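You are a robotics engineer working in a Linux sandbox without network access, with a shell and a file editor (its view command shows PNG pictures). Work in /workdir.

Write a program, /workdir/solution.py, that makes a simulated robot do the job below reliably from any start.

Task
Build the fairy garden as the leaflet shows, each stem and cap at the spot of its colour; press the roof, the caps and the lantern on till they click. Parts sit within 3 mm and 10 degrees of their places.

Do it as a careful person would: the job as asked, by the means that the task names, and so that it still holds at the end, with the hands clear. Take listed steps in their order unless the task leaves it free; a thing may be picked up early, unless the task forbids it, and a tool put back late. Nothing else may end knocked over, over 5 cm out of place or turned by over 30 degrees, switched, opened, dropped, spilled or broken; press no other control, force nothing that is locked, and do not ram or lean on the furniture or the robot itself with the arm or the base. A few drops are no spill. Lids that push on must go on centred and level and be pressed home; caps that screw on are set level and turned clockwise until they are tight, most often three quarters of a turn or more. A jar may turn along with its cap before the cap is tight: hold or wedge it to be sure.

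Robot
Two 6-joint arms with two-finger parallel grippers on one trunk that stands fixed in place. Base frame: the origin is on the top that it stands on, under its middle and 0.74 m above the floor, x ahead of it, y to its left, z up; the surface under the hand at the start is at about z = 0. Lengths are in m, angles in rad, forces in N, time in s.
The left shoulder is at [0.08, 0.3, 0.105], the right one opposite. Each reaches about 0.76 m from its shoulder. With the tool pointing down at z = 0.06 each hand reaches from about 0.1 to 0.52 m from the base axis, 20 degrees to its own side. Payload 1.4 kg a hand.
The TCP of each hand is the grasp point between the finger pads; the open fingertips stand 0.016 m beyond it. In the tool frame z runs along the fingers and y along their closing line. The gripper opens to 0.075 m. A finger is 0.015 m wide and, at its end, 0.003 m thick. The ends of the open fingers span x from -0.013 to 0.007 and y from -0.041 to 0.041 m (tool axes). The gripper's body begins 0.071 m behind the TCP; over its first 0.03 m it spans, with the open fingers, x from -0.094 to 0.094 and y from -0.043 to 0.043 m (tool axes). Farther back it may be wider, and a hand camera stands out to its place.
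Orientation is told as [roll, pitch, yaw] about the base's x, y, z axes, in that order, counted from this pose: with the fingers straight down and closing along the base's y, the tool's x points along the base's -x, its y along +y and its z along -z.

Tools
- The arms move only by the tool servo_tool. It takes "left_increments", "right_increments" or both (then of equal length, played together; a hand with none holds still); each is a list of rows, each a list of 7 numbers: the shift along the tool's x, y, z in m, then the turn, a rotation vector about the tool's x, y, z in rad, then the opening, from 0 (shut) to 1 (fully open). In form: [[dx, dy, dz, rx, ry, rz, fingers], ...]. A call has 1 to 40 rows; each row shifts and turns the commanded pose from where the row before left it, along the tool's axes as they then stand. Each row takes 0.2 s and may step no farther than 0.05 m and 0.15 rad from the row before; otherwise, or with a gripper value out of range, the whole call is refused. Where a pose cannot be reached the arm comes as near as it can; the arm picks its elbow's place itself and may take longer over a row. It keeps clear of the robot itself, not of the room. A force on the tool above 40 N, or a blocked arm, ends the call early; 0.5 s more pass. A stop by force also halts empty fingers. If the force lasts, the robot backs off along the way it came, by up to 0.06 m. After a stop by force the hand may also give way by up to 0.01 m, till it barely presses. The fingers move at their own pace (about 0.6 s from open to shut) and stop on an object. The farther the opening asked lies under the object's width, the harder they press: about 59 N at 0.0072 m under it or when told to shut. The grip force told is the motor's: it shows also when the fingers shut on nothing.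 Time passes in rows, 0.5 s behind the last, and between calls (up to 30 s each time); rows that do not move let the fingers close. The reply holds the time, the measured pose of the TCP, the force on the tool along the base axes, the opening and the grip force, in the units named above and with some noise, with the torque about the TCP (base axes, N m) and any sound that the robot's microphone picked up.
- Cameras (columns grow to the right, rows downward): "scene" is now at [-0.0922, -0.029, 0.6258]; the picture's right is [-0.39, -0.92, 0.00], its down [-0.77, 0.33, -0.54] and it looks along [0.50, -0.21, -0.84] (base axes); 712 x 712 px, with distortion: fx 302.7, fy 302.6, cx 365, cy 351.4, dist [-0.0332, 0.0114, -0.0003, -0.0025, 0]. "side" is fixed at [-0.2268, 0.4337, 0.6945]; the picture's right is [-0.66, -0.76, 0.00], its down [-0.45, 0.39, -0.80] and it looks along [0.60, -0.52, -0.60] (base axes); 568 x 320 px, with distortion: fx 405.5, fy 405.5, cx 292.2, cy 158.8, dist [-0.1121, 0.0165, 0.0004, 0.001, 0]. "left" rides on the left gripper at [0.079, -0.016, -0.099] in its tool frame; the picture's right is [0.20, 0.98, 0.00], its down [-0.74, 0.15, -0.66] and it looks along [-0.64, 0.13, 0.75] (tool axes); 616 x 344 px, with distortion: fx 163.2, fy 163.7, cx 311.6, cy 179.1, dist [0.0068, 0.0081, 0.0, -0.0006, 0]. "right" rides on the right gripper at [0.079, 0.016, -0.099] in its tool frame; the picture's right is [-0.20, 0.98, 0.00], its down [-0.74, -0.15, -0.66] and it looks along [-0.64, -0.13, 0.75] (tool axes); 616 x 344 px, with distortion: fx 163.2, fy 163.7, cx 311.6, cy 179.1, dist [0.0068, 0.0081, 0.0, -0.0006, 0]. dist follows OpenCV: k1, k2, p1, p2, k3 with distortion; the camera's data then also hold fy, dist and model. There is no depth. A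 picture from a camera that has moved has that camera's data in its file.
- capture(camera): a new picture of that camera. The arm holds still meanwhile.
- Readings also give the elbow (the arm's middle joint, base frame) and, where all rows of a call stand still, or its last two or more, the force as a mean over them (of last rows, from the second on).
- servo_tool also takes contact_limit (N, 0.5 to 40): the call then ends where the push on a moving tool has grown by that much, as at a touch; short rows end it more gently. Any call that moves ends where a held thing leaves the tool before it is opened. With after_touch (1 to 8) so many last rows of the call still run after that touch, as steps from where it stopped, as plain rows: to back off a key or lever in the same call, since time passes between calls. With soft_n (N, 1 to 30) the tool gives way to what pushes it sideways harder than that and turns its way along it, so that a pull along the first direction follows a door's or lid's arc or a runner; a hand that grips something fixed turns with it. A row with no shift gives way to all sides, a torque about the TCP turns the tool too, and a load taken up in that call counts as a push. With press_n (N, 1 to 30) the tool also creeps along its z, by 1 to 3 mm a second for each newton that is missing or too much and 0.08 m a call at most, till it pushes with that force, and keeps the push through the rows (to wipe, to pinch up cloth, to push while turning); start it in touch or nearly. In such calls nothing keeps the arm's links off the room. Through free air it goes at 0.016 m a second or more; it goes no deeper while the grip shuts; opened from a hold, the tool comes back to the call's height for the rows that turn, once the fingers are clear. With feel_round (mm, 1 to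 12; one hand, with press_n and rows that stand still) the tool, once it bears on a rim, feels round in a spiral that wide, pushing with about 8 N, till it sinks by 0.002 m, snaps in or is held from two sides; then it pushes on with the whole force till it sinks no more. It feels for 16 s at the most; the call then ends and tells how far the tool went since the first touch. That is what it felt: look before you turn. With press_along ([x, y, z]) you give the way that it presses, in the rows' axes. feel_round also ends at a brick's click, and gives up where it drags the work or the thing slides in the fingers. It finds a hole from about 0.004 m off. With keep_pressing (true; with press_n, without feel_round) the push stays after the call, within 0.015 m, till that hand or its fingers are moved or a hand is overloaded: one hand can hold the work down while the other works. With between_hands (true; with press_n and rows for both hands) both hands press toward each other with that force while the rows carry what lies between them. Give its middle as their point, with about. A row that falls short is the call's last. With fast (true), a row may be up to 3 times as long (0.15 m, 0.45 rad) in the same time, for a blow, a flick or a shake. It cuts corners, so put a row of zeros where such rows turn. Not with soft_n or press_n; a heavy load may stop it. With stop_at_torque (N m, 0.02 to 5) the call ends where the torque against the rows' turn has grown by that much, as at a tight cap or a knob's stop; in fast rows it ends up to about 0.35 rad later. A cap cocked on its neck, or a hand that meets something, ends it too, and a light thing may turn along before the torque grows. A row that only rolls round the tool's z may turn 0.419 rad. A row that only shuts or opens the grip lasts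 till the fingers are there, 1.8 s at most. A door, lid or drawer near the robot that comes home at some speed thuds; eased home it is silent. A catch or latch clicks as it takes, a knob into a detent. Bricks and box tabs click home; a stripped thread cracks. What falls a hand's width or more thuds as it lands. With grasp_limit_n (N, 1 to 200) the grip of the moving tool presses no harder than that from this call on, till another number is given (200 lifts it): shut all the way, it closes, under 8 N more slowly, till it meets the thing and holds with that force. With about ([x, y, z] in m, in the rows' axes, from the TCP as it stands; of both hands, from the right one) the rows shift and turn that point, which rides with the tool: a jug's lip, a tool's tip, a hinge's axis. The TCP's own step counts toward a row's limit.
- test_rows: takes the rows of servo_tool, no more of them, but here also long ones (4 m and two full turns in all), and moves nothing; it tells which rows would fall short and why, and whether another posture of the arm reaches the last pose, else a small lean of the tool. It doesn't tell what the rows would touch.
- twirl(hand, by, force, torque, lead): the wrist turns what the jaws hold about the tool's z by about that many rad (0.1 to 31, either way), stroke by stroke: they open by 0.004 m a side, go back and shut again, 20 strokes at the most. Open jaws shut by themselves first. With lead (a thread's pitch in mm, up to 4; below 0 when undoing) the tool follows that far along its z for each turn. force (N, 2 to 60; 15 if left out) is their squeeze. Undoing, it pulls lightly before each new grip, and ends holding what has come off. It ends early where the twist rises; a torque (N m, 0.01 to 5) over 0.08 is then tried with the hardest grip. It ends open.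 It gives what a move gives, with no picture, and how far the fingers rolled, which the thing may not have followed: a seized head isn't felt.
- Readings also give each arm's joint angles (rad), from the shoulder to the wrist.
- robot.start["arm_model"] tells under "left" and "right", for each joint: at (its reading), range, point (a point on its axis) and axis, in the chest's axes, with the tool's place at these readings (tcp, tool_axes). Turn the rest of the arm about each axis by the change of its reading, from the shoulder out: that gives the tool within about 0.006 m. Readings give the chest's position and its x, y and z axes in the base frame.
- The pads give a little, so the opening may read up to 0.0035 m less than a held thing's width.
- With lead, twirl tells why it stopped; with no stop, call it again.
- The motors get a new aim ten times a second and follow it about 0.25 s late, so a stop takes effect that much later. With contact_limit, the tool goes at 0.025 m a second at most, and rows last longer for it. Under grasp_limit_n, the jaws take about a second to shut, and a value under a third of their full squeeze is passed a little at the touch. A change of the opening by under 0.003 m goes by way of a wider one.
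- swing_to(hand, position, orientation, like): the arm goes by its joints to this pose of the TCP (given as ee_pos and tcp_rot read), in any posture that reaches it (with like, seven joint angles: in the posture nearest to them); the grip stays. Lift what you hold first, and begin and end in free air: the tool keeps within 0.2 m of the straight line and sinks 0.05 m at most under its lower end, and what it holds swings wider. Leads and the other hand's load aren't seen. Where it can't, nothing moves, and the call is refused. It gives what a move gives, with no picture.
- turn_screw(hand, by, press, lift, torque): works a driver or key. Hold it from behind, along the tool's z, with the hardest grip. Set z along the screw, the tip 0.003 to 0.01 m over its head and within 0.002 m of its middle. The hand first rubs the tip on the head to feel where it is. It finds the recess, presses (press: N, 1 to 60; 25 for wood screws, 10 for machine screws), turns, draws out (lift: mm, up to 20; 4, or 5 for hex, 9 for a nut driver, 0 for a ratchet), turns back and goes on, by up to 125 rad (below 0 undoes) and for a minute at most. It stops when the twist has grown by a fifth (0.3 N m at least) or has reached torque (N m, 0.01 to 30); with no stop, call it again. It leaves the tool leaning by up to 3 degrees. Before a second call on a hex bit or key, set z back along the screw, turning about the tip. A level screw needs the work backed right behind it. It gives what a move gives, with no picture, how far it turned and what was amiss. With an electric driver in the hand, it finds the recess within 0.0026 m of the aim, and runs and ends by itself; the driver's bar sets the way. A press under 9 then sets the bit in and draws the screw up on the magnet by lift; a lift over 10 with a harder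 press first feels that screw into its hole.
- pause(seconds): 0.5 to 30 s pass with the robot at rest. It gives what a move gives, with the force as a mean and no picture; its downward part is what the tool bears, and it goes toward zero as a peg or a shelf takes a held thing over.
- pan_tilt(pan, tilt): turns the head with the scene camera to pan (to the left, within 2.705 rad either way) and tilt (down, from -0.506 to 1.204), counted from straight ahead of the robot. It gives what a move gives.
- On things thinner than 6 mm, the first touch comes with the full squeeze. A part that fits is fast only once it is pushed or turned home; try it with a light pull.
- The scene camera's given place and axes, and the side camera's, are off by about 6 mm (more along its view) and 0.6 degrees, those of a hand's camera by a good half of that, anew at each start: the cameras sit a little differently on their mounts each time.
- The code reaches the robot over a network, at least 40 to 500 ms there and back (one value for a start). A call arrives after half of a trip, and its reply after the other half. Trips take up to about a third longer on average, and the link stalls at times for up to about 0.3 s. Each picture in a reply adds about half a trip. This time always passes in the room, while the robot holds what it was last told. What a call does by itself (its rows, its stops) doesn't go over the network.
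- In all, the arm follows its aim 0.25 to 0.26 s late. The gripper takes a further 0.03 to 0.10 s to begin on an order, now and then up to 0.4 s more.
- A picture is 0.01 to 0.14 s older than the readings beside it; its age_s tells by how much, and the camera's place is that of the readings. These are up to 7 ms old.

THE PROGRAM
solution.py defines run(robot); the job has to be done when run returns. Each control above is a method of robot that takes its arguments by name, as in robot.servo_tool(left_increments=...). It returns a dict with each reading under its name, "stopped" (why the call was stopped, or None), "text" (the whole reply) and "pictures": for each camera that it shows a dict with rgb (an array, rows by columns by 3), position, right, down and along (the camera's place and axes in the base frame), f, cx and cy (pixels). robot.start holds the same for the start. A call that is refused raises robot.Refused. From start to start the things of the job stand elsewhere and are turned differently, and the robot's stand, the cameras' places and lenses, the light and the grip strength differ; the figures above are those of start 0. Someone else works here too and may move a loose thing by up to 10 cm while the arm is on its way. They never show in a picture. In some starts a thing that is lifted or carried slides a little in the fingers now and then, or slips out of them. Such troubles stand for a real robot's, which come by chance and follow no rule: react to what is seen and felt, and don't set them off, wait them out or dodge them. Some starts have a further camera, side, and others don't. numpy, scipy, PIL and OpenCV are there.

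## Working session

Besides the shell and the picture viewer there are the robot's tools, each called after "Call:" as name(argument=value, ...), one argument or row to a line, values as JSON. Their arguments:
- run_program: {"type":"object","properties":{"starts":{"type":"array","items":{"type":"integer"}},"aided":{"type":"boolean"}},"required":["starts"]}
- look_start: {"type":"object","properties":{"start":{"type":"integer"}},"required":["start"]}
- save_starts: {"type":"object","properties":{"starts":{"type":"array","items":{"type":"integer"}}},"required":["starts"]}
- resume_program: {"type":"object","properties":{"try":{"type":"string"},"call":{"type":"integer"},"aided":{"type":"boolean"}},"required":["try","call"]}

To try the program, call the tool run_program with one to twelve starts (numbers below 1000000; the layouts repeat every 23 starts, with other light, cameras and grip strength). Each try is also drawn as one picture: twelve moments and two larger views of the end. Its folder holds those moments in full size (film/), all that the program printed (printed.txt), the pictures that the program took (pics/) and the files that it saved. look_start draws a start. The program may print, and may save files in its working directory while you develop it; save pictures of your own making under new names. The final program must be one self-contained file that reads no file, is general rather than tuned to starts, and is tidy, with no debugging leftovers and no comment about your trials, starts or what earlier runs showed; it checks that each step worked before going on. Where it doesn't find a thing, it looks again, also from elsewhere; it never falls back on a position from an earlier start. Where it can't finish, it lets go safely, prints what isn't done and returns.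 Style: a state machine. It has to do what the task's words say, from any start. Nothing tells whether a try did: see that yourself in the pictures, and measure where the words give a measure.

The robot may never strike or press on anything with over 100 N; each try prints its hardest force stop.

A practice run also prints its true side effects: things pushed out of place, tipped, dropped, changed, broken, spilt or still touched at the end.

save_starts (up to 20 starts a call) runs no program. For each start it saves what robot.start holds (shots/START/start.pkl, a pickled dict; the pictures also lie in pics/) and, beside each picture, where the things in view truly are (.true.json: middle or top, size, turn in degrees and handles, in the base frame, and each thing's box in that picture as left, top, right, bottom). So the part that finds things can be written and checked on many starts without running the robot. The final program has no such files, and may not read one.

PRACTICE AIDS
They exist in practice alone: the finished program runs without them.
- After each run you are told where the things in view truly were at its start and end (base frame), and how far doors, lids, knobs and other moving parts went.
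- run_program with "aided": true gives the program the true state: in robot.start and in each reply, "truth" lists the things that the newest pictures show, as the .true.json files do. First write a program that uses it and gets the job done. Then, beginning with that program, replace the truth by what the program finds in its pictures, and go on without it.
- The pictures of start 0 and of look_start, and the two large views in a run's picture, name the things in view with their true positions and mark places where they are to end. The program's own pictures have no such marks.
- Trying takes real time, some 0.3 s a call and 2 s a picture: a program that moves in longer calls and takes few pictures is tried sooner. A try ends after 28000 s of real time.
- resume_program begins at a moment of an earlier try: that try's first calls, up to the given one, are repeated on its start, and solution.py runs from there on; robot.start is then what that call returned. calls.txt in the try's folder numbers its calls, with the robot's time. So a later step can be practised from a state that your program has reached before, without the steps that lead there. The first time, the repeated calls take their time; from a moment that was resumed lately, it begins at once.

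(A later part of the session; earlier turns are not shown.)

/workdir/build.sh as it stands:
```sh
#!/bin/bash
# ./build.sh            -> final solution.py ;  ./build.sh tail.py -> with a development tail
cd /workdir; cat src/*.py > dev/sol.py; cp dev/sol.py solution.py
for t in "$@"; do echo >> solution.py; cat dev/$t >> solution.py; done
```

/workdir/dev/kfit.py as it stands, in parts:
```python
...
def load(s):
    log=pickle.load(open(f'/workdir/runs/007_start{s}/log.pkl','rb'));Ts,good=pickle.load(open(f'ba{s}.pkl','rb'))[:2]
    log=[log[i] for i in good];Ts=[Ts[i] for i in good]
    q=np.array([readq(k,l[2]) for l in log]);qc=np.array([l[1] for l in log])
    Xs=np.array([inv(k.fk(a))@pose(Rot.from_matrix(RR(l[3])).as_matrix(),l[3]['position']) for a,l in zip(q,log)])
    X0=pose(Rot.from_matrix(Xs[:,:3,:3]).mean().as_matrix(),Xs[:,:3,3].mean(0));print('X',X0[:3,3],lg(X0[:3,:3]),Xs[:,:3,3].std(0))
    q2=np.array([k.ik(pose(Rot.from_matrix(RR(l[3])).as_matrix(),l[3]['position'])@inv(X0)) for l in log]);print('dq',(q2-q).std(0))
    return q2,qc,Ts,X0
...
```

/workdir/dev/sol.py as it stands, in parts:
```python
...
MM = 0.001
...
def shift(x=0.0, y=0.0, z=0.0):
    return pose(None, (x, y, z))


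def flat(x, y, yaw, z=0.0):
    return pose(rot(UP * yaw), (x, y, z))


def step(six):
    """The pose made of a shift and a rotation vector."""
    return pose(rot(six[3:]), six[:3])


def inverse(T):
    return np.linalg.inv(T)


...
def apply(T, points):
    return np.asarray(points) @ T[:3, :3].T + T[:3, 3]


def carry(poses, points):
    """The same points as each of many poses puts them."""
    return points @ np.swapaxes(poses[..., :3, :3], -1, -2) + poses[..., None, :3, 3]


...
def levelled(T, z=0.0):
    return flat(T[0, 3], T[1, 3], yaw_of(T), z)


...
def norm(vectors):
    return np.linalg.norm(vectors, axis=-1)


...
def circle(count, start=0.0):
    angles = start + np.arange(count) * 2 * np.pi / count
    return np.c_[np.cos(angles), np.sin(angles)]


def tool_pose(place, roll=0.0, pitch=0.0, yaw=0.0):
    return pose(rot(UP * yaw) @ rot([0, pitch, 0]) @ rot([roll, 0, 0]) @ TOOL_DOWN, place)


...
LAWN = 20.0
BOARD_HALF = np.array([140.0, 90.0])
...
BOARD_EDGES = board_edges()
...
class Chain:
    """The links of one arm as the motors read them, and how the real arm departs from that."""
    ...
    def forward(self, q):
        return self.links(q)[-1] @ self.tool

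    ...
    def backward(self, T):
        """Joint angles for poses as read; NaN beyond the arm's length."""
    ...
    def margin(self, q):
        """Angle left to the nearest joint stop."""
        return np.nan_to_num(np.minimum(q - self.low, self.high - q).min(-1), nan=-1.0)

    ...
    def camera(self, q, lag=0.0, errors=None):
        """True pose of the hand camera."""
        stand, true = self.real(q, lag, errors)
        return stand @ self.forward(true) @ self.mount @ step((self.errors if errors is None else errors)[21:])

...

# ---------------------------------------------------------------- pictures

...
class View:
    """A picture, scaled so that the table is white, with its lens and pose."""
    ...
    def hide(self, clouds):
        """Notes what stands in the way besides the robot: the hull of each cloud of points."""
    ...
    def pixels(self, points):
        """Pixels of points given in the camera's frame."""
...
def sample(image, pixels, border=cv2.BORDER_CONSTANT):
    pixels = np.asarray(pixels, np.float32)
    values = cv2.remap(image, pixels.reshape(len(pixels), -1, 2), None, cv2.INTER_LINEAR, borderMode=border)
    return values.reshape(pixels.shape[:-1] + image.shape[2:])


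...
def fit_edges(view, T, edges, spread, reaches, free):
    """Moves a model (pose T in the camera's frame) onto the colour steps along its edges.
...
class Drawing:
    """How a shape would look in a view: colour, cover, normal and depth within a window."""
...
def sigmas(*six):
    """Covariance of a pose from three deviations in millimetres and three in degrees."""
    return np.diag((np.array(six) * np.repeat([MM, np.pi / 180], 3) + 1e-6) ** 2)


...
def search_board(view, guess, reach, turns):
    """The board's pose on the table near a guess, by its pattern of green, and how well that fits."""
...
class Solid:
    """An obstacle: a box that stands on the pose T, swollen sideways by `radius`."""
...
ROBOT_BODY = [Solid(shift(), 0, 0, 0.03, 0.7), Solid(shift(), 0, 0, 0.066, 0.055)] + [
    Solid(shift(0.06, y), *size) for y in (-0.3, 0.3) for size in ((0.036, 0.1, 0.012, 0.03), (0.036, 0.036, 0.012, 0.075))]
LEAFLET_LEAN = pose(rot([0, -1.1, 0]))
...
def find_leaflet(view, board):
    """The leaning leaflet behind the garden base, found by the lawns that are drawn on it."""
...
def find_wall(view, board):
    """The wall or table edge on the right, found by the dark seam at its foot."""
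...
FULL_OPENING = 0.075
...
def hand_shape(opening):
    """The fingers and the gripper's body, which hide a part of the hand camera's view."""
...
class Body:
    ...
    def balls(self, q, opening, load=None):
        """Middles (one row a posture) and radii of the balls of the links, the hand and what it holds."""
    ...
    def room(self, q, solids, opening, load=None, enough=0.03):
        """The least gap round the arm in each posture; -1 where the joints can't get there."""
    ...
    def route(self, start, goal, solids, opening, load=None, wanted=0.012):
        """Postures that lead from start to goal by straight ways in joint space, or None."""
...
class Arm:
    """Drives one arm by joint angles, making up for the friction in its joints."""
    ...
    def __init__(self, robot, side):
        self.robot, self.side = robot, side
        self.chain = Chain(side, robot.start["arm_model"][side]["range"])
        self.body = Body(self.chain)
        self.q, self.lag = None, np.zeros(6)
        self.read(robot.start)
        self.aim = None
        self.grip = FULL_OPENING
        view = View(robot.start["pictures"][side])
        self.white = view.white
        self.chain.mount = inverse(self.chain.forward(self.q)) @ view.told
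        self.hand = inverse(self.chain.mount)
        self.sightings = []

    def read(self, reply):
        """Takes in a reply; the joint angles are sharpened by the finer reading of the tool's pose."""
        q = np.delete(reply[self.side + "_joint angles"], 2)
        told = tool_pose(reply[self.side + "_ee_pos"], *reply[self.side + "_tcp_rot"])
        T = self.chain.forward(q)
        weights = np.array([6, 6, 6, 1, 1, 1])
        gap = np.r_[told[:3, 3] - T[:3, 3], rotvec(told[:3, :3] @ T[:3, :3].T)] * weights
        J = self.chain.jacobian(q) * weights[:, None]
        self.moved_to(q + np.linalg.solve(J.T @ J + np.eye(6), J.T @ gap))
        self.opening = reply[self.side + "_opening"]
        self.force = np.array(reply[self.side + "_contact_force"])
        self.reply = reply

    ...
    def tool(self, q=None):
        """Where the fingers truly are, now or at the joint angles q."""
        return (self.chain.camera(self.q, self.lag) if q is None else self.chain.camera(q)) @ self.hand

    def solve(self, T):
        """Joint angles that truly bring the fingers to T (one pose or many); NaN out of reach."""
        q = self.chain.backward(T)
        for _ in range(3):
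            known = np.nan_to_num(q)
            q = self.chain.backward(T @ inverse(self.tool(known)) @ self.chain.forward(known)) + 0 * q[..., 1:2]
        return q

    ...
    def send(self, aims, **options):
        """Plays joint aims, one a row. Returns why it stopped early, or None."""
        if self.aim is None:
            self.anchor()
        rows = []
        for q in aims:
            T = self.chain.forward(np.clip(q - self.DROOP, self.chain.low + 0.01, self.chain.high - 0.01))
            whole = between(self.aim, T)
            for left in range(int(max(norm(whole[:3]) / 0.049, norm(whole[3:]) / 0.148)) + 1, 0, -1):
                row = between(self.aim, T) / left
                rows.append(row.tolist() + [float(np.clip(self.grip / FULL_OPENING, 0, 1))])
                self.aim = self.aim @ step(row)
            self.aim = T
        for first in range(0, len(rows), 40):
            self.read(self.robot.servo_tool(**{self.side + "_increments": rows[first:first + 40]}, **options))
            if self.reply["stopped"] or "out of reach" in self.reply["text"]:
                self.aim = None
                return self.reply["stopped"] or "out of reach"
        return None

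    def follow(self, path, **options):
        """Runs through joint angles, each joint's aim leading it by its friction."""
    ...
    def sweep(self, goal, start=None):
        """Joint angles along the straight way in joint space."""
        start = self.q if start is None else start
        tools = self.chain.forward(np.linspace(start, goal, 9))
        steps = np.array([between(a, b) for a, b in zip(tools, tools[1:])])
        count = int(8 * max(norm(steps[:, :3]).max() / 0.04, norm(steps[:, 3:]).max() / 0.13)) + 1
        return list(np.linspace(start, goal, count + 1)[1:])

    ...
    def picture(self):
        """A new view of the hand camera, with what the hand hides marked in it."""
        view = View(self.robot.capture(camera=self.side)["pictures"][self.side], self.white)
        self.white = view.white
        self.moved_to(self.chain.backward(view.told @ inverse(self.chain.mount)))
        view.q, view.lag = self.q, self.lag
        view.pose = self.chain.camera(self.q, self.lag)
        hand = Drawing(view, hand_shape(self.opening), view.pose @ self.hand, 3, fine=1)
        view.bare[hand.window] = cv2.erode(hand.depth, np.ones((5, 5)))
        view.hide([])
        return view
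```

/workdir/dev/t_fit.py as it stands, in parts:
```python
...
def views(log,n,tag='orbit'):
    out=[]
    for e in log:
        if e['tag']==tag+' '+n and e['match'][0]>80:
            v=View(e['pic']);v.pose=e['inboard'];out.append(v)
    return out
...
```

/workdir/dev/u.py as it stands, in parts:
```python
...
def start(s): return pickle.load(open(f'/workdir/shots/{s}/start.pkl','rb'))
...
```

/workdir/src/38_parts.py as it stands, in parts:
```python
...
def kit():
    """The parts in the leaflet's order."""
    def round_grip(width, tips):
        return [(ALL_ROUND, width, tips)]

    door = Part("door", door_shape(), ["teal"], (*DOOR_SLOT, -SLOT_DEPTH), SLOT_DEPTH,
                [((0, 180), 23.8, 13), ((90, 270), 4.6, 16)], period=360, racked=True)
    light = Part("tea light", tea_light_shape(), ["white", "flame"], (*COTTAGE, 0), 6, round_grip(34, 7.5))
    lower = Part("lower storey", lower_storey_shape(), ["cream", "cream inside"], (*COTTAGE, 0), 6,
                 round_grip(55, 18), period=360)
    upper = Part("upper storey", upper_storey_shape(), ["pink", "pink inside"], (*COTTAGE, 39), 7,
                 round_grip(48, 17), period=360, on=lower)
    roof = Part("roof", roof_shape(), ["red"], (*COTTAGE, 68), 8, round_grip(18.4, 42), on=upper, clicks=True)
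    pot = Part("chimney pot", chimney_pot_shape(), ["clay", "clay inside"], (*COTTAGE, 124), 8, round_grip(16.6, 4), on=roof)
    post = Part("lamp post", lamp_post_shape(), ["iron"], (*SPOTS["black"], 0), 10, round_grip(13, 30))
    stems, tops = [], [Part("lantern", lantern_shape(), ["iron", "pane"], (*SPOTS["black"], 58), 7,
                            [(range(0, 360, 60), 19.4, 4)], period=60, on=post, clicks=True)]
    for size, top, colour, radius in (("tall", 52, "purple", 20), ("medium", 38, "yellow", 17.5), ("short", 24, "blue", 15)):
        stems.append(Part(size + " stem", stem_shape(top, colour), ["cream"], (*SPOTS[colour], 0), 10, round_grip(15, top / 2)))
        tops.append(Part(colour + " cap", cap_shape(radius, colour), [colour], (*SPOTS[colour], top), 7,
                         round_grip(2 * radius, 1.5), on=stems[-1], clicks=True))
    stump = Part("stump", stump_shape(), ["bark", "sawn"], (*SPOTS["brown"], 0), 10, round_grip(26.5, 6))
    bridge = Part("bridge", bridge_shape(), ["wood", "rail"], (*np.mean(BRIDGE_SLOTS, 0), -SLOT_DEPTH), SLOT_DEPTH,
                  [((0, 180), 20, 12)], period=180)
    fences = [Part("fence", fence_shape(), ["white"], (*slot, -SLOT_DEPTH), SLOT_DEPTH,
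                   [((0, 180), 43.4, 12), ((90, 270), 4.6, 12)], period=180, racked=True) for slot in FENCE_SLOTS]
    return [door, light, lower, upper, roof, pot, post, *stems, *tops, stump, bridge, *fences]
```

```bash
cd /workdir && sed -i 's/\[((0, 180), 23.8, 13), ((90, 270), 4.6, 16)\]/[((90, 270), 23.8, 13), ((0, 180), 4.6, 16)]/; s/\[((0, 180), 43.4, 12), ((90, 270), 4.6, 12)\]/[((90, 270), 43.4, 12), ((0, 180), 4.6, 12)]/' src/38_parts.py && cat > src/60_table.py <<'E'

# ---------------------------------------------------------------- what is known of the table

class Trouble(Exception):
    """A step didn't work out."""


class Table:
    """The garden base, the parts and the obstacles round them."""

    def __init__(self):
        self.parts = kit()
        self.board = None
        self.fixtures, self.clutter = [], []

    def find_room(self, view):
        """Finds the garden base, the wall and the leaflet in a view from the head."""
        board, score = search_board(view, flat(0.3, -0.1, -np.pi / 2), 0.4, np.radians(np.arange(-44, 45, 4)))
        if score < 0.35:
            return False
        self.board = board
        wall, leaflet = find_wall(view, board), find_leaflet(view, board)
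        self.fixtures = [] if wall is None else [Solid(wall @ shift(y=-0.2), 1, 0.208, 0, 1)]
        if leaflet is not None:
            self.fixtures.append(Solid(leaflet @ LEAFLET_LEAN @ shift(0.1), 0.205, 0.215, 0, 0.006, -0.2))
        self.clutter = [Solid(shift(0.4), 0.4, 1, 0, 0.045)] + [
            Solid(board @ shift(side * 0.7), half, 0.6, 0, top) for side in (-1, 1) for half, top in ((0.55, 0.07), (0.35, 0.12))]
        return True

    def solids(self, without=()):
        solids = ROBOT_BODY + self.fixtures + self.clutter + [Solid(self.board, *BOARD_HALF * MM, 0, LAWN * MM)]
        return solids + [solid for part in self.parts if part.pose is not None and part not in without
                         for solid in part.solids(part.pose)]

    def sight(self, view, reach=0.0):
        """The garden base's pose as a view shows it, or None; with `reach` it is sought that far round its place."""
        board = self.board
        if reach:
            board, _ = search_board(view, board, reach, np.arange(-3, 3.1) * reach)
        T, spread, matched, shown = fit_edges(view, inverse(view.pose) @ board, BOARD_EDGES,
                                              sigmas(10, 10, 10, 3, 3, 3) if reach else sigmas(3, 3, 1, 0.3, 0.3, 1),
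                                              (8, 8, 4, 2, 2) if reach else (5, 2, 2), view.free)
        return view.pose @ T if matched > max(60, 0.6 * shown) and np.trace(spread[:3, :3]) < MM ** 2 else None

E
cat > src/70_job.py <<'E'

# ---------------------------------------------------------------- the job

class Job:
    """The state machine: each state is a method that returns the next one."""

    def __init__(self, robot):
        self.robot = robot
        self.table = Table()
        self.arms = [Arm(robot, "right"), Arm(robot, "left")]
        self.arm = self.arms[0]
        self.views = []

    # ------------------------------------------------------------ helpers

    def solids(self, arm, without=()):
        other, = (each for each in self.arms if each is not arm)
        middles, radii = other.body.balls(other.q, other.opening)
        return self.table.solids(without) + [Solid(shift(*middle), 0, 0, radius, radius, -radius)
                                             for middle, radius in zip(middles[0], radii) if radius > 0.018]

    def travel(self, arm, goal, load=None, without=()):
        wanted = 0.012 if arm.calibrated else 0.025
        way = arm.body.route(arm.q, goal, self.solids(arm, without), max(arm.opening, arm.grip), load, wanted)
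        if way is None:
            raise Trouble("no free way")
        path = []
        for a, b in zip([arm.q] + way, way):
            path += path[-1:] + arm.sweep(b, a)
        stop = arm.follow(path)
        if stop:
            raise Trouble(stop)

    def tuck(self, arm, swings):
        """Folds an arm and swings it to the first of these angles where it has room."""
        postures = np.array([(swing, -0.5, 1.95, 1.35, np.pi / 2, 0) for swing in swings])
        self.travel(arm, postures[arm.body.room(postures, self.solids(arm), FULL_OPENING, enough=0.03).round(3).argmax()])

    def overview(self, picture=None):
        """A view from the head, with what the arms hide marked in it."""
        view = View(picture or self.robot.capture(camera="scene")["pictures"]["scene"])
        for arm in self.arms:
            middles, radii = arm.body.balls(arm.q, arm.opening)
            middles, radii = np.r_[middles[0], arm.chain.points[:2]], np.r_[radii, 0.05, 0.055]
            for middle, radius in zip(apply(inverse(view.pose), middles), radii + 0.01):
                cv2.circle(view.bare, np.int32(view.pixels(middle)), int(view.focal[0] * radius / max(middle[2], 0.1)), 0.1, -1)
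        view.hide([])
        return view

    def postures(self, arm, places):
        """Free postures with the fingers at these places, turned at random."""
        turns = arm.body.random.uniform((-0.3, -0.7, -1.7), (0.3, 0.25, 1.7), (len(places), 3))
        swings = np.arctan2(places[:, 1] - arm.chain.foot[1], places[:, 0] - arm.chain.foot[0])
        q = arm.solve(np.array([flat(*place[:2], swing, place[2]) @ tool_pose(0, roll, pitch) @ flat(0, 0, spin)
                                for place, swing, (roll, pitch, spin) in zip(places, swings, turns)]))
        q = q[arm.chain.margin(q) > 0.06]
        return q[arm.body.room(q, self.solids(arm), FULL_OPENING) > 0.025]

    def look(self, arm, posture):
        """Takes a picture from a posture, and lets it improve the arm's calibration."""
        self.travel(arm, posture)
        view = arm.picture()
        board = self.table.sight(view, 0.04)
        if board is not None:
            arm.sightings.append((view.q, view.lag, inverse(board) @ view.pose, 0))
            arm.chain.calibrate(arm.sightings, self.table.board)
            arm.hand = inverse(arm.chain.mount @ step(arm.chain.errors[21:]))
            self.table.board = levelled(arm.chain.camera(view.q, view.lag) @ inverse(view.pose) @ board)
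        return view

    def best_views(self, arm, cells, count):
        """Postures from which the hand camera sees these places on the table well."""
        places = arm.body.random.choice(cells, 1200) + arm.body.random.uniform((-0.15, -0.15, 0.09), (0.1, 0.15, 0.2), (1200, 3))
        q = self.postures(arm, places)
        points = carry(inverse(arm.chain.camera(q)), cells)
        values = sample(arm.lens.free, arm.lens.pixels(points)) * np.clip((0.45 - norm(points)) / 0.2, 0, 1)
        need, chosen = np.ones(len(cells)), []
        for _ in range(min(count, len(q))):
            chosen.append((values @ need).argmax())
            need *= 1 - 0.7 * values[chosen[-1]]
            values[chosen[-1]] = 0
        return sorted(q[chosen], key=lambda posture: posture[0])

    # ------------------------------------------------------------ states

    def find_room(self):
        if not self.table.find_room(self.overview(self.robot.start["pictures"]["scene"])):
            raise Trouble("no garden base")
        self.table.fixtures = self.table.fixtures[:1]
        self.tuck(self.arms[1], [-1.0])
        self.tuck(self.arm, np.arange(-1.1, 0.5, 0.1))
        view = self.overview()
        self.tuck(self.arm, np.arange(1.1, 0, -0.1))
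        other = self.overview()
        hidden = view.free < 1
        view.rgb[hidden], view.bare[hidden] = other.rgb[hidden], other.bare[hidden]
        view.hide([])
        self.table.find_room(view)
        self.scene = view
        return self.calibrate

    def calibrate(self):
        arm = self.arm
        q = self.postures(arm, apply(self.table.board, arm.body.random.uniform((-0.12, -0.06, 0.085), (0.12, 0.08, 0.16), (900, 3))))
        cameras = inverse(arm.chain.camera(q)) @ self.table.board
        shown = sample(arm.lens.free, arm.lens.pixels(carry(cameras, BOARD_EDGES[0][::9]))).mean(1)
        chosen, q = [q[shown.argmax()]], q[shown >= np.median(shown)]
        for _ in range(6):
            chosen.append(q[norm((q[:, None] - chosen) * [1, 1, 1, 1, 1, 0.5]).min(1).argmax()])
        for posture in chosen[:1] + sorted(chosen[1:], key=lambda each: each[5]):
            self.views.append(self.look(arm, posture))
        arm.calibrated = True
        return self.survey

    def survey(self):
        x, y = np.mgrid[0.08:0.6:0.03, -0.38:0.39:0.03].reshape(2, -1)
        cells = np.c_[x, y + self.table.board[1, 3], 0 * x]
        cells = cells[(abs(apply(inverse(self.table.board), cells)[:, :2]) > BOARD_HALF * MM).any(1)]
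        for posture in self.best_views(self.arm, cells, 7):
            self.views.append(self.look(self.arm, posture))
        return None


def run(robot):
    state = Job(robot).find_room
    while state:
        state = state()
E
python - <<'E'
p='/workdir/src/50_arm.py';s=open(p).read()
s=s.replace('''        view = View(robot.start["pictures"][side])
        self.white = view.white
        self.chain.mount = inverse(self.chain.forward(self.q)) @ view.told
        self.hand = inverse(self.chain.mount)
        self.sightings = []
''','''        self.lens = View(robot.start["pictures"][side])
        self.white = self.lens.white
        self.chain.mount = inverse(self.chain.forward(self.q)) @ self.lens.told
        self.hand = inverse(self.chain.mount)
        self.mark_hand(self.lens)
        self.sightings, self.calibrated = [], False
''')
a=s.index('        hand = Drawing(view')
s=s[:a]+'''        self.mark_hand(view)
        return view

    def mark_hand(self, view):
        hand = Drawing(view, hand_shape(self.opening), view.pose @ self.hand, 3, fine=1)
        view.bare[hand.window] = cv2.erode(hand.depth, np.ones((5, 5)))
        view.hide([])
'''
open(p,'w').write(s)
E
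cat > dev/rec.py <<'E'
# dev tail: records every call (without pixels) so that a try can be replayed offline
import pickle as _pk,time as _tm,traceback as _tb
_run=run
class Recorder:
    def __init__(s,robot):
        s.r=robot;s.start=robot.start;s.Refused=robot.Refused;s.f=open('rec.pkl','wb');s.n=0;s.put('start',{},robot.start)
    def put(s,name,kw,r):
        r=dict(r);r['pictures']={k:{a:b for a,b in p.items() if a!='rgb'} for k,p in (r.get('pictures') or {}).items()}
        _pk.dump((s.n,name,kw,r),s.f);s.f.flush();s.n+=1
    def __getattr__(s,name):
        def f(**kw):
            r=getattr(s.r,name)(**kw);s.put(name,kw,r);return r
        return f
def run(robot):
    t=_tm.process_time();R=Recorder(robot);globals()['_R']=R
    try: _run(R)
    except Exception: print(_tb.format_exc()[-700:])
    print('cpu %.0f calls %d'%(_tm.process_time()-t,R.n))
E
cat > dev/rp.py <<'E'
# offline: replay of a recorded try, and an ideal fake robot
from u import *
import sol,os
def records(d):
    f=open(d+'/rec.pkl','rb');out=[]
    while 1:
        try: out.append(pickle.load(f))
        except Exception: return out
class End(BaseException): pass
class Replay:
    class Refused(Exception): pass
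    def __init__(s,d,stop=None):
        s.d=d;s.rec=records(d);s.n=0;s.stop=stop;s.files={c:sorted(glob.glob(f'{d}/pics/*_{c}.png'),key=lambda f:int(f.split('/')[-1].split('_')[0])) for c in('left','right','scene','side')};s.start=s.next('start')
    def next(s,name):
        if s.n>=len(s.rec) or s.n==s.stop: raise End()
        n,nm,kw,r=s.rec[s.n]
        if nm!=name: print('diverged at',n,nm,name);raise End()
        s.n+=1;r=dict(r);r['pictures']={c:dict(p,rgb=cv2.imread(s.files[c].pop(0))[...,::-1]) for c,p in r['pictures'].items()};return r
    def __getattr__(s,name): return lambda **kw:s.next(name)
class Fake:
    class Refused(Exception): pass
    def __init__(s,k):
        s.start=start(k);s.r=dict(s.start,stopped=None,text='');s.ch={h:sol.Chain(h,s.start['arm_model'][h]['range']) for h in('left','right')}
        s.T={h:s.ch[h].forward(np.delete(s.start[h+'_joint angles'],2)) for h in s.ch};s.M={h:sol.inverse(s.T[h])@sol.View(s.start['pictures'][h]).told for h in s.ch};s.t=0
    def rep(s):
        for h,T in s.T.items():
            s.r[h+'_joint angles']=np.insert(s.ch[h].backward(T),2,0);s.r[h+'_ee_pos']=T[:3,3];s.r[h+'_tcp_rot']=Rot.from_matrix(T[:3,:3]@sol.TOOL_DOWN).as_euler('xyz')
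        return dict(s.r)
    def swing_to(s,hand,position,orientation,like): s.T[hand]=sol.tool_pose(position,*orientation);return s.rep()
    def servo_tool(s,**kw):
        for h in s.T:
            for r in kw.get(h+'_increments',[]): s.T[h]=s.T[h]@sol.step(np.array(r[:6]));s.t+=.2
        s.t+=.8;return s.rep()
    def capture(s,camera):
        p=dict(s.start['pictures'][camera])
        if camera in s.T: C=s.T[camera]@s.M[camera];p.update(position=C[:3,3],right=C[:3,0],down=C[:3,1],along=C[:3,2],rgb=p['rgb']*0+128)
        return dict(pictures={camera:p})
E
./build.sh rec.py; cd dev; export OMP_NUM_THREADS=1 OPENBLAS_NUM_THREADS=1; cat > t4.py <<'E'
from rp import *
import time,traceback
for s in range(23):
    R=Fake(s);t=time.time();J=sol.Job(R);st=J.find_room
    try:
        while st: st=st()
    except sol.Trouble: print(traceback.format_exc()[-600:])
    print(s,round(time.time()-t,1),round(R.t),end=' | ')
    if s in(3,13): print();print(np.array([np.r_[J.arm.tool(v.q)[:3,3],v.q] for v in J.views]).round(2))
E
python t4.py
```

```text
0 2.5 56 | 1 2.0 58 | 2 2.0 61 | 3 2.0 60 | 
[[ 0.25  0.01  0.14  1.06  0.04  1.73  0.97  1.87  1.1 ]
 [ 0.29 -0.16  0.15  0.53 -0.61  2.32  0.76  1.3  -1.45]
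 [ 0.34 -0.09  0.11  0.76  0.43  1.35  1.47  1.55 -1.3 ]
 [ 0.36 -0.14  0.14  0.79 -0.09  2.03  0.69  2.03 -0.68]
 [ 0.29 -0.19  0.15  0.22  0.1   1.68  1.44  1.39  0.61]
 [ 0.28 -0.12  0.14  0.28 -0.37  2.31  0.69  1.06  1.19]
 [ 0.37 -0.07  0.1   0.64  0.53  1.21  1.47  1.83  1.63]
 [ 0.24 -0.28  0.13  0.13 -0.11  1.92  1.42  1.47 -0.53]
 [ 0.46 -0.22  0.12  0.19  0.32  1.49  0.95  1.6   0.18]
 [ 0.16 -0.2   0.13  0.26 -0.49  2.21  1.34  1.19  0.33]
 [ 0.45 -0.11  0.11  0.43  0.44  1.36  0.97  1.61  0.49]
 [ 0.45  0.11  0.12  0.77  0.81  0.79  0.92  1.32 -0.42]
 [ 0.35  0.09  0.13  0.98  0.55  1.12  1.    1.56 -0.7 ]
 [ 0.25  0.12  0.15  1.02  0.47  1.21  1.19  1.48  1.57]]
4 2.1 57 | 5 2.2 62 | 6 2.2 58 | 7 2.2 63 | 8 2.3 58 | 9 2.1 63 | 10 2.3 61 | 11 2.3 64 | 12 2.2 58 | 13 2.3 60 | 
[[ 0.26 -0.26  0.13  0.35 -0.4   2.14  1.09  1.89  0.4 ]
 [ 0.32 -0.48  0.13 -0.61  0.24  1.5   1.48  1.29 -1.68]
 [ 0.27 -0.48  0.11 -0.61 -0.48  2.36  0.69  1.48 -1.42]
 [ 0.26 -0.28  0.15 -0.01 -0.18  1.88  1.41  1.29 -0.61]
 [ 0.29 -0.41  0.14 -0.95 -0.49  2.36  0.79  1.02  1.11]
 [ 0.35 -0.49  0.11 -0.73  0.26  1.59  1.25  1.5   1.35]
 [ 0.31 -0.4   0.15 -0.38 -0.64  2.35  0.74  1.79  1.56]
 [ 0.16 -0.46  0.13 -1.38 -0.29  2.12  1.31  1.35  1.01]
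 [ 0.24 -0.63  0.14 -0.98  0.53  1.11  1.45  1.66 -0.42]
 [ 0.33 -0.55  0.14 -0.73  0.48  1.15  1.45  1.8   0.76]
 [ 0.39 -0.49  0.12 -0.6  -0.01  1.97  0.5   1.31 -0.34]
 [ 0.3  -0.18  0.13  0.6   0.14  1.66  1.39  1.58 -0.91]
 [ 0.36 -0.15  0.13  0.69  0.27  1.56  1.27  1.82 -1.09]
 [ 0.39 -0.1   0.15  0.77  0.41  1.29  1.32  1.88 -0.87]]
14 2.3 60 | 15 2.2 59 | 16 2.1 63 | 17 2.3 58 | 18 2.4 59 | 19 2.3 60 | 20 2.2 59 | 21 2.1 59 | 22 2.2 65 | 
```

Call:
run_program(
  starts=[92,94,95,98,99,100,101,105,108,109],
  aided=true,
)

```text
start 92: the program ran to its end; ended at 69 s after 35 calls; force stops 0; side effects: none; picture: runs/012_start92/film.png
truly, at the start (base frame, m): garden base middle [0.327, -0.189, 0.015], turned -78.0 degrees; electric tea light middle [0.139, -0.073, 0.017], turned -102.0 degrees; lower storey middle [0.286, 0.013, 0.023], turned -90.0 degrees; upper storey middle [0.38, 0.015, 0.019], turned -90.0 degrees; chimney pot middle [0.44, 0.014, 0.01], turned -62.0 degrees; cottage door middle [0.213, 0.12, 0.025], turned -99.0 degrees; picket fence middle [0.253, 0.113, 0.021], turned -99.0 degrees; picket fence middle [0.292, 0.107, 0.021], turned -99.0 degrees; picket fence middle [0.332, 0.101, 0.021], turned -99.0 degrees; tall stem middle [0.38, -0.407, 0.03], turned -107.0 degrees; medium stem middle [0.406, -0.474, 0.023], turned -66.0 degrees; short stem middle [0.419, -0.525, 0.016], turned -106.0 degrees; lamp post middle [0.428, -0.388, 0.033], turned -85.0 degrees; tree stump middle [0.489, -0.52, 0.01], turned -89.0 degrees; little bridge middle [0.151, -0.373, 0.016], turned -98.0 degrees; cottage roof middle [0.462, 0.111, 0.032], turned -76.0 degrees
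truly, at the end (base frame, m): garden base middle [0.327, -0.189, 0.015], turned -78.0 degrees; electric tea light middle [0.139, -0.073, 0.017], turned -102.0 degrees; lower storey middle [0.286, 0.013, 0.023], turned -90.0 degrees; upper storey middle [0.38, 0.015, 0.019], turned -90.0 degrees; chimney pot middle [0.44, 0.014, 0.01], turned -62.0 degrees; cottage door middle [0.213, 0.12, 0.025], turned -99.0 degrees; picket fence middle [0.253, 0.113, 0.021], turned -99.0 degrees; picket fence middle [0.292, 0.107, 0.021], turned -99.0 degrees; picket fence middle [0.332, 0.101, 0.021], turned -99.0 degrees; tall stem middle [0.38, -0.407, 0.03], turned -107.0 degrees; medium stem middle [0.406, -0.474, 0.023], turned -66.0 degrees; short stem middle [0.419, -0.525, 0.016], turned -106.0 degrees; lamp post middle [0.428, -0.388, 0.033], turned -85.0 degrees; tree stump middle [0.489, -0.52, 0.01], turned -89.0 degrees; little bridge middle [0.151, -0.373, 0.016], turned -98.0 degrees; cottage roof middle [0.462, 0.111, 0.032], turned -76.0 degrees
cpu 4 calls 36

start 94: the program ran to its end; ended at 80 s after 35 calls; force stops 0; side effects: none; picture: runs/012_start94/film.png
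truly, at the start (base frame, m): garden base middle [0.293, -0.344, 0.015], turned -86.0 degrees; electric tea light middle [0.208, -0.131, 0.017], turned -113.0 degrees; lower storey middle [0.287, -0.139, 0.023], turned -84.0 degrees; upper storey middle [0.391, -0.146, 0.019], turned -98.0 degrees; chimney pot middle [0.392, -0.056, 0.01], turned -92.0 degrees; cottage door middle [0.227, -0.044, 0.025], turned -94.0 degrees; picket fence middle [0.267, -0.046, 0.021], turned -94.0 degrees; picket fence middle [0.307, -0.049, 0.021], turned -94.0 degrees; picket fence middle [0.347, -0.051, 0.021], turned -94.0 degrees; tall stem middle [0.44, -0.43, 0.03], turned -64.0 degrees; medium stem middle [0.44, -0.495, 0.023], turned -98.0 degrees; short stem middle [0.393, -0.588, 0.016], turned -87.0 degrees; lamp post middle [0.501, -0.558, 0.033], turned -114.0 degrees; tree stump middle [0.477, -0.692, 0.01], turned -127.0 degrees; little bridge middle [0.129, -0.518, 0.016], turned -68.0 degrees; cottage roof middle [0.471, -0.027, 0.032], turned -89.0 degrees
truly, at the end (base frame, m): garden base middle [0.293, -0.344, 0.015], turned -86.0 degrees; electric tea light middle [0.208, -0.131, 0.017], turned -113.0 degrees; lower storey middle [0.287, -0.139, 0.023], turned -84.0 degrees; upper storey middle [0.391, -0.146, 0.019], turned -98.0 degrees; chimney pot middle [0.392, -0.056, 0.01], turned -92.0 degrees; cottage door middle [0.227, -0.044, 0.025], turned -94.0 degrees; picket fence middle [0.267, -0.046, 0.021], turned -94.0 degrees; picket fence middle [0.307, -0.049, 0.021], turned -94.0 degrees; picket fence middle [0.347, -0.051, 0.021], turned -94.0 degrees; tall stem middle [0.44, -0.43, 0.03], turned -64.0 degrees; medium stem middle [0.44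, -0.495, 0.023], turned -98.0 degrees; short stem middle [0.393, -0.588, 0.016], turned -87.0 degrees; lamp post middle [0.501, -0.558, 0.033], turned -114.0 degrees; tree stump middle [0.477, -0.692, 0.01], turned -127.0 degrees; little bridge middle [0.129, -0.518, 0.016], turned -68.0 degrees; cottage roof middle [0.471, -0.027, 0.032], turned -89.0 degrees
cpu 4 calls 36

start 95: the program ran to its end; ended at 64 s after 35 calls; force stops 0; side effects: none; picture: runs/012_start95/film.png
truly, at the start (base frame, m): garden base middle [0.307, -0.083, 0.015], turned -83.0 degrees; electric tea light middle [0.138, -0.017, 0.017], turned -118.0 degrees; lower storey middle [0.275, 0.122, 0.023], turned -88.0 degrees; upper storey middle [0.348, 0.14, 0.019], turned -91.0 degrees; chimney pot middle [0.474, 0.13, 0.01], turned -90.0 degrees; cottage door middle [0.161, 0.206, 0.025], turned -91.0 degrees; picket fence middle [0.201, 0.206, 0.021], turned -91.0 degrees; picket fence middle [0.241, 0.205, 0.021], turned -91.0 degrees; picket fence middle [0.281, 0.204, 0.021], turned -91.0 degrees; tall stem middle [0.463, -0.198, 0.03], turned -64.0 degrees; medium stem middle [0.315, -0.386, 0.023], turned -117.0 degrees; short stem middle [0.367, -0.431, 0.016], turned -81.0 degrees; lamp post middle [0.363, -0.347, 0.033], turned -126.0 degrees; tree stump middle [0.441, -0.422, 0.01], turned -64.0 degrees; little bridge middle [0.144, -0.355, 0.016], turned -115.0 degrees; cottage roof middle [0.545, 0.181, 0.032], turned -85.0 degrees
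truly, at the end (base frame, m): garden base middle [0.307, -0.083, 0.015], turned -83.0 degrees; electric tea light middle [0.138, -0.017, 0.017], turned -118.0 degrees; lower storey middle [0.275, 0.122, 0.023], turned -88.0 degrees; upper storey middle [0.348, 0.14, 0.019], turned -91.0 degrees; chimney pot middle [0.474, 0.13, 0.01], turned -90.0 degrees; cottage door middle [0.161, 0.206, 0.025], turned -91.0 degrees; picket fence middle [0.201, 0.206, 0.021], turned -91.0 degrees; picket fence middle [0.241, 0.205, 0.021], turned -91.0 degrees; picket fence middle [0.281, 0.204, 0.021], turned -91.0 degrees; tall stem middle [0.463, -0.198, 0.03], turned -64.0 degrees; medium stem middle [0.315, -0.386, 0.023], turned -117.0 degrees; short stem middle [0.367, -0.431, 0.016], turned -81.0 degrees; lamp post middle [0.363, -0.347, 0.033], turned -126.0 degrees; tree stump middle [0.441, -0.422, 0.01], turned -64.0 degrees; little bridge middle [0.144, -0.355, 0.016], turned -115.0 degrees; cottage roof middle [0.545, 0.181, 0.032], turned -85.0 degrees
cpu 4 calls 36

start 98: the program ran to its end; ended at 65 s after 35 calls; force stops 0; side effects: none; picture: runs/012_start98/film.png
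truly, at the start (base frame, m): garden base middle [0.288, -0.086, 0.015], turned -89.0 degrees; electric tea light middle [0.215, 0.094, 0.017], turned -98.0 degrees; lower storey middle [0.29, 0.115, 0.023], turned -56.0 degrees; upper storey middle [0.384, 0.108, 0.019], turned -109.0 degrees; chimney pot middle [0.43, 0.039, 0.01], turned -116.0 degrees; cottage door middle [0.196, 0.212, 0.025], turned -87.0 degrees; picket fence middle [0.236, 0.214, 0.021], turned -87.0 degrees; picket fence middle [0.276, 0.216, 0.021], turned -87.0 degrees; picket fence middle [0.316, 0.218, 0.021], turned -87.0 degrees; tall stem middle [0.433, -0.208, 0.03], turned -92.0 degrees; medium stem middle [0.401, -0.32, 0.023], turned -60.0 degrees; short stem middle [0.414, -0.453, 0.016], turned -95.0 degrees; lamp post middle [0.393, -0.271, 0.033], turned -64.0 degrees; tree stump middle [0.489, -0.432, 0.01], turned -54.0 degrees; little bridge middle [0.165, -0.355, 0.016], turned -65.0 degrees; cottage roof middle [0.442, 0.224, 0.032], turned -99.0 degrees
truly, at the end (base frame, m): garden base middle [0.288, -0.086, 0.015], turned -89.0 degrees; electric tea light middle [0.215, 0.094, 0.017], turned -98.0 degrees; lower storey middle [0.29, 0.115, 0.023], turned -56.0 degrees; upper storey middle [0.384, 0.108, 0.019], turned -109.0 degrees; chimney pot middle [0.43, 0.039, 0.01], turned -116.0 degrees; cottage door middle [0.196, 0.212, 0.025], turned -87.0 degrees; picket fence middle [0.236, 0.214, 0.021], turned -87.0 degrees; picket fence middle [0.276, 0.216, 0.021], turned -87.0 degrees; picket fence middle [0.316, 0.218, 0.021], turned -87.0 degrees; tall stem middle [0.433, -0.208, 0.03], turned -92.0 degrees; medium stem middle [0.401, -0.32, 0.023],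 turned -60.0 degrees; short stem middle [0.414, -0.453, 0.016], turned -95.0 degrees; lamp post middle [0.393, -0.271, 0.033], turned -64.0 degrees; little bridge middle [0.165, -0.355, 0.016], turned -65.0 degrees; cottage roof middle [0.442, 0.224, 0.032], turned -99.0 degrees; toadstool cap middle [0.302, -0.268, 0.012], turned -85.0 degrees
cpu 4 calls 36

start 99: the program ran to its end; ended at 67 s after 35 calls; force stops 0; side effects: none; picture: runs/012_start99/film.png
truly, at the start (base frame, m): garden base middle [0.259, -0.336, 0.015], turned -93.0 degrees; electric tea light middle [0.152, -0.149, 0.017], turned -61.0 degrees; lower storey middle [0.288, -0.14, 0.023], turned -123.0 degrees; upper storey middle [0.452, -0.251, 0.019], turned -112.0 degrees; chimney pot middle [0.356, -0.15, 0.01], turned -93.0 degrees; cottage door middle [0.087, -0.059, 0.025], turned -71.0 degrees; picket fence middle [0.125, -0.046, 0.021], turned -71.0 degrees; picket fence middle [0.163, -0.033, 0.021], turned -71.0 degrees; picket fence middle [0.201, -0.02, 0.021], turned -71.0 degrees; tall stem middle [0.476, -0.473, 0.03], turned -80.0 degrees; medium stem middle [0.436, -0.487, 0.023], turned -96.0 degrees; short stem middle [0.465, -0.65, 0.016], turned -97.0 degrees; lamp post middle [0.481, -0.531, 0.033], turned -58.0 degrees; tree stump middle [0.445, -0.699, 0.01], turned -85.0 degrees; little bridge middle [0.33, -0.545, 0.016], turned -103.0 degrees; cottage roof middle [0.484, -0.025, 0.032], turned -86.0 degrees
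truly, at the end (base frame, m): garden base middle [0.259, -0.336, 0.015], turned -93.0 degrees; electric tea light middle [0.152, -0.149, 0.017], turned -61.0 degrees; lower storey middle [0.288, -0.14, 0.023], turned -123.0 degrees; upper storey middle [0.452, -0.251, 0.019], turned -112.0 degrees; chimney pot middle [0.356, -0.15, 0.01], turned -93.0 degrees; cottage door middle [0.087, -0.059, 0.025], turned -71.0 degrees; picket fence middle [0.125, -0.046, 0.021], turned -71.0 degrees; picket fence middle [0.163, -0.033, 0.021], turned -71.0 degrees; picket fence middle [0.201, -0.02, 0.021], turned -71.0 degrees; tall stem middle [0.476, -0.473, 0.03], turned -80.0 degrees; medium stem middle [0.436, -0.487, 0.023], turned -96.0 degrees; short stem middle [0.465, -0.65, 0.016], turned -97.0 degrees; lamp post middle [0.481, -0.531, 0.033], turned -58.0 degrees; tree stump middle [0.445, -0.699, 0.01], turned -85.0 degrees; little bridge middle [0.33, -0.545, 0.016], turned -103.0 degrees; cottage roof middle [0.484, -0.025, 0.032], turned -86.0 degrees
cpu 4 calls 36

start 100: the program ran to its end; ended at 74 s after 35 calls; force stops 0; side effects: none; picture: runs/012_start100/film.png
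truly, at the start (base frame, m): garden base middle [0.296, -0.247, 0.015], turned -84.0 degrees; electric tea light middle [0.08, -0.105, 0.017], turned -69.0 degrees; lower storey middle [0.239, -0.039, 0.023], turned -82.0 degrees; upper storey middle [0.316, 0.002, 0.019], turned -102.0 degrees; chimney pot middle [0.431, -0.028, 0.01], turned -110.0 degrees; cottage door middle [0.135, 0.047, 0.025], turned -90.0 degrees; picket fence middle [0.175, 0.047, 0.021], turned -90.0 degrees; picket fence middle [0.215, 0.047, 0.021], turned -90.0 degrees; picket fence middle [0.255, 0.047, 0.021], turned -90.0 degrees; tall stem middle [0.351, -0.432, 0.03], turned -68.0 degrees; medium stem middle [0.288, -0.438, 0.023], turned -79.0 degrees; short stem middle [0.327, -0.533, 0.016], turned -66.0 degrees; lamp post middle [0.409, -0.45, 0.033], turned -86.0 degrees; tree stump middle [0.413, -0.562, 0.01], turned -113.0 degrees; little bridge middle [0.066, -0.452, 0.016], turned -86.0 degrees; cottage roof middle [0.415, 0.057, 0.032], turned -76.0 degrees
truly, at the end (base frame, m): garden base middle [0.296, -0.247, 0.015], turned -84.0 degrees; electric tea light middle [0.08, -0.105, 0.017], turned -69.0 degrees; lower storey middle [0.239, -0.039, 0.023], turned -82.0 degrees; upper storey middle [0.316, 0.002, 0.019], turned -102.0 degrees; chimney pot middle [0.431, -0.028, 0.01], turned -110.0 degrees; cottage door middle [0.135, 0.047, 0.025], turned -90.0 degrees; picket fence middle [0.175, 0.047, 0.021], turned -90.0 degrees; picket fence middle [0.215, 0.047, 0.021], turned -90.0 degrees; picket fence middle [0.255, 0.047, 0.021], turned -90.0 degrees; tall stem middle [0.351, -0.432, 0.03], turned -68.0 degrees; medium stem middle [0.288, -0.438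, 0.023], turned -79.0 degrees; short stem middle [0.327, -0.533, 0.016], turned -66.0 degrees; lamp post middle [0.409, -0.45, 0.033], turned -86.0 degrees; tree stump middle [0.413, -0.562, 0.01], turned -113.0 degrees; little bridge middle [0.066, -0.452, 0.016], turned -86.0 degrees; cottage roof middle [0.415, 0.057, 0.032], turned -76.0 degrees
cpu 4 calls 36

start 101: the program ran to its end; ended at 67 s after 35 calls; force stops 0; side effects: none; picture: runs/012_start101/film.png
truly, at the start (base frame, m): garden base middle [0.335, -0.39, 0.015], turned -90.0 degrees; electric tea light middle [0.141, -0.323, 0.017], turned -67.0 degrees; lower storey middle [0.297, -0.179, 0.023], turned -70.0 degrees; upper storey middle [0.38, -0.175, 0.019], turned -89.0 degrees; chimney pot middle [0.463, -0.183, 0.01], turned -86.0 degrees; cottage door middle [0.127, -0.092, 0.025], turned -84.0 degrees; picket fence middle [0.167, -0.088, 0.021], turned -84.0 degrees; picket fence middle [0.207, -0.084, 0.021], turned -84.0 degrees; picket fence middle [0.247, -0.079, 0.021], turned -84.0 degrees; tall stem middle [0.364, -0.588, 0.03], turned -82.0 degrees; medium stem middle [0.336, -0.689, 0.023], turned -104.0 degrees; short stem middle [0.257, -0.667, 0.016], turned -112.0 degrees; lamp post middle [0.439, -0.569, 0.033], turned -74.0 degrees; tree stump middle [0.528, -0.691, 0.01], turned -76.0 degrees; little bridge middle [0.129, -0.528, 0.016], turned -85.0 degrees; cottage roof middle [0.39, -0.072, 0.032], turned -92.0 degrees
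truly, at the end (base frame, m): garden base middle [0.335, -0.39, 0.015], turned -90.0 degrees; electric tea light middle [0.141, -0.323, 0.017], turned -67.0 degrees; lower storey middle [0.297, -0.179, 0.023], turned -70.0 degrees; upper storey middle [0.38, -0.175, 0.019], turned -89.0 degrees; chimney pot middle [0.463, -0.183, 0.01], turned -86.0 degrees; cottage door middle [0.127, -0.092, 0.025], turned -84.0 degrees; picket fence middle [0.167, -0.088, 0.021], turned -84.0 degrees; picket fence middle [0.207, -0.084, 0.021], turned -84.0 degrees; picket fence middle [0.247, -0.079, 0.021], turned -84.0 degrees; tall stem middle [0.364, -0.588, 0.03], turned -82.0 degrees; medium stem middle [0.336, -0.689, 0.023], turned -104.0 degrees; short stem middle [0.257, -0.667, 0.016], turned -112.0 degrees; tree stump middle [0.528, -0.691, 0.01], turned -76.0 degrees; little bridge middle [0.129, -0.528, 0.016], turned -85.0 degrees; cottage roof middle [0.39, -0.072, 0.032], turned -92.0 degrees; toadstool cap middle [0.308, -0.585, 0.012], turned -107.0 degrees
cpu 4 calls 36

start 105: the program ran to its end; ended at 69 s after 35 calls; force stops 0; side effects: none; picture: runs/012_start105/film.png
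truly, at the start (base frame, m): garden base middle [0.319, -0.384, 0.015], turned -82.0 degrees; electric tea light middle [0.221, -0.179, 0.017], turned -106.0 degrees; lower storey middle [0.296, -0.154, 0.023], turned -81.0 degrees; upper storey middle [0.407, -0.177, 0.019], turned -84.0 degrees; chimney pot middle [0.361, -0.12, 0.01], turned -85.0 degrees; cottage door middle [0.092, -0.064, 0.025], turned -104.0 degrees; picket fence middle [0.131, -0.074, 0.021], turned -104.0 degrees; picket fence middle [0.17, -0.083, 0.021], turned -104.0 degrees; picket fence middle [0.209, -0.093, 0.021], turned -104.0 degrees; tall stem middle [0.458, -0.468, 0.03], turned -62.0 degrees; medium stem middle [0.37, -0.626, 0.023], turned -92.0 degrees; short stem middle [0.259, -0.644, 0.016], turned -91.0 degrees; lamp post middle [0.417, -0.598, 0.033], turned -76.0 degrees; tree stump middle [0.421, -0.698, 0.01], turned -102.0 degrees; little bridge middle [0.104, -0.589, 0.016], turned -70.0 degrees; cottage roof middle [0.517, -0.077, 0.032], turned -66.0 degrees
truly, at the end (base frame, m): garden base middle [0.319, -0.384, 0.015], turned -82.0 degrees; electric tea light middle [0.221, -0.179, 0.017], turned -106.0 degrees; lower storey middle [0.296, -0.154, 0.023], turned -81.0 degrees; upper storey middle [0.407, -0.177, 0.019], turned -84.0 degrees; chimney pot middle [0.361, -0.12, 0.01], turned -85.0 degrees; cottage door middle [0.092, -0.064, 0.025], turned -104.0 degrees; picket fence middle [0.131, -0.074, 0.021], turned -104.0 degrees; picket fence middle [0.17, -0.083, 0.021], turned -104.0 degrees; picket fence middle [0.209, -0.093, 0.021], turned -104.0 degrees; tall stem middle [0.458, -0.468, 0.03], turned -62.0 degrees; medium stem middle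 [0.37, -0.626, 0.023], turned -92.0 degrees; short stem middle [0.259, -0.644, 0.016], turned -91.0 degrees; lamp post middle [0.417, -0.598, 0.033], turned -76.0 degrees; tree stump middle [0.421, -0.698, 0.01], turned -102.0 degrees; little bridge middle [0.104, -0.589, 0.016], turned -70.0 degrees; cottage roof middle [0.517, -0.077, 0.032], turned -66.0 degrees
cpu 4 calls 36

start 108: the program ran to its end; ended at 71 s after 35 calls; force stops 0; side effects: none; picture: runs/012_start108/film.png
truly, at the start (base frame, m): garden base middle [0.342, -0.291, 0.015], turned -98.0 degrees; electric tea light middle [0.182, -0.132, 0.017], turned -55.0 degrees; lower storey middle [0.285, -0.086, 0.023], turned -94.0 degrees; upper storey middle [0.399, -0.093, 0.019], turned -90.0 degrees; chimney pot middle [0.523, -0.09, 0.01], turned -69.0 degrees; cottage door middle [0.107, 0.025, 0.025], turned -89.0 degrees; picket fence middle [0.147, 0.026, 0.021], turned -89.0 degrees; picket fence middle [0.187, 0.026, 0.021], turned -89.0 degrees; picket fence middle [0.227, 0.027, 0.021], turned -89.0 degrees; tall stem middle [0.349, -0.473, 0.03], turned -87.0 degrees; medium stem middle [0.261, -0.533, 0.023], turned -70.0 degrees; short stem middle [0.319, -0.63, 0.016], turned -62.0 degrees; lamp post middle [0.385, -0.53, 0.033], turned -72.0 degrees; tree stump middle [0.454, -0.627, 0.01], turned -85.0 degrees; little bridge middle [0.164, -0.539, 0.016], turned -79.0 degrees; cottage roof middle [0.352, 0.007, 0.032], turned -89.0 degrees
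truly, at the end (base frame, m): garden base middle [0.342, -0.291, 0.015], turned -98.0 degrees; electric tea light middle [0.182, -0.132, 0.017], turned -55.0 degrees; lower storey middle [0.285, -0.086, 0.023], turned -94.0 degrees; upper storey middle [0.399, -0.093, 0.019], turned -90.0 degrees; chimney pot middle [0.523, -0.09, 0.01], turned -69.0 degrees; cottage door middle [0.107, 0.025, 0.025], turned -89.0 degrees; picket fence middle [0.147, 0.026, 0.021], turned -89.0 degrees; picket fence middle [0.187, 0.026, 0.021], turned -89.0 degrees; picket fence middle [0.227, 0.027, 0.021], turned -89.0 degrees; tall stem middle [0.349, -0.473, 0.03], turned -87.0 degrees; medium stem middle [0.261, -0.533, 0.023], turned -70.0 degrees; short stem middle [0.319, -0.63, 0.016], turned -62.0 degrees; lamp post middle [0.385, -0.53, 0.033], turned -72.0 degrees; tree stump middle [0.454, -0.627, 0.01], turned -85.0 degrees; little bridge middle [0.164, -0.539, 0.016], turned -79.0 degrees; cottage roof middle [0.352, 0.007, 0.032], turned -89.0 degrees
cpu 4 calls 36

start 109: the program ran to its end; ended at 66 s after 35 calls; force stops 0; side effects: none; picture: runs/012_start109/film.png
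truly, at the start (base frame, m): garden base middle [0.305, -0.383, 0.015], turned -96.0 degrees; electric tea light middle [0.225, -0.154, 0.017], turned -125.0 degrees; lower storey middle [0.298, -0.18, 0.023], turned -77.0 degrees; upper storey middle [0.375, -0.164, 0.019], turned -88.0 degrees; chimney pot middle [0.449, -0.229, 0.01], turned -122.0 degrees; cottage door middle [0.226, -0.071, 0.025], turned -88.0 degrees; picket fence middle [0.266, -0.069, 0.021], turned -88.0 degrees; picket fence middle [0.306, -0.068, 0.021], turned -88.0 degrees; picket fence middle [0.346, -0.066, 0.021], turned -88.0 degrees; tall stem middle [0.249, -0.568, 0.03], turned -62.0 degrees; medium stem middle [0.466, -0.527, 0.023], turned -79.0 degrees; short stem middle [0.407, -0.686, 0.016], turned -82.0 degrees; lamp post middle [0.398, -0.616, 0.033], turned -101.0 degrees; tree stump middle [0.474, -0.724, 0.01], turned -63.0 degrees; little bridge middle [0.173, -0.587, 0.016], turned -71.0 degrees; cottage roof middle [0.479, -0.104, 0.032], turned -97.0 degrees
truly, at the end (base frame, m): garden base middle [0.305, -0.383, 0.015], turned -96.0 degrees; electric tea light middle [0.225, -0.154, 0.017], turned -125.0 degrees; lower storey middle [0.298, -0.18, 0.023], turned -77.0 degrees; upper storey middle [0.375, -0.164, 0.019], turned -88.0 degrees; chimney pot middle [0.449, -0.229, 0.01], turned -122.0 degrees; cottage door middle [0.226, -0.071, 0.025], turned -88.0 degrees; picket fence middle [0.266, -0.069, 0.021], turned -88.0 degrees; picket fence middle [0.306, -0.068, 0.021], turned -88.0 degrees; picket fence middle [0.346, -0.066, 0.021], turned -88.0 degrees; tall stem middle [0.249, -0.568, 0.03], turned -62.0 degrees; medium stem middle [0.466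, -0.527, 0.023], turned -79.0 degrees; short stem middle [0.407, -0.686, 0.016], turned -82.0 degrees; lamp post middle [0.398, -0.616, 0.033], turned -101.0 degrees; tree stump middle [0.474, -0.724, 0.01], turned -63.0 degrees; little bridge middle [0.173, -0.587, 0.016], turned -71.0 degrees; cottage roof middle [0.479, -0.104, 0.032], turned -97.0 degrees
cpu 4 calls 36
```

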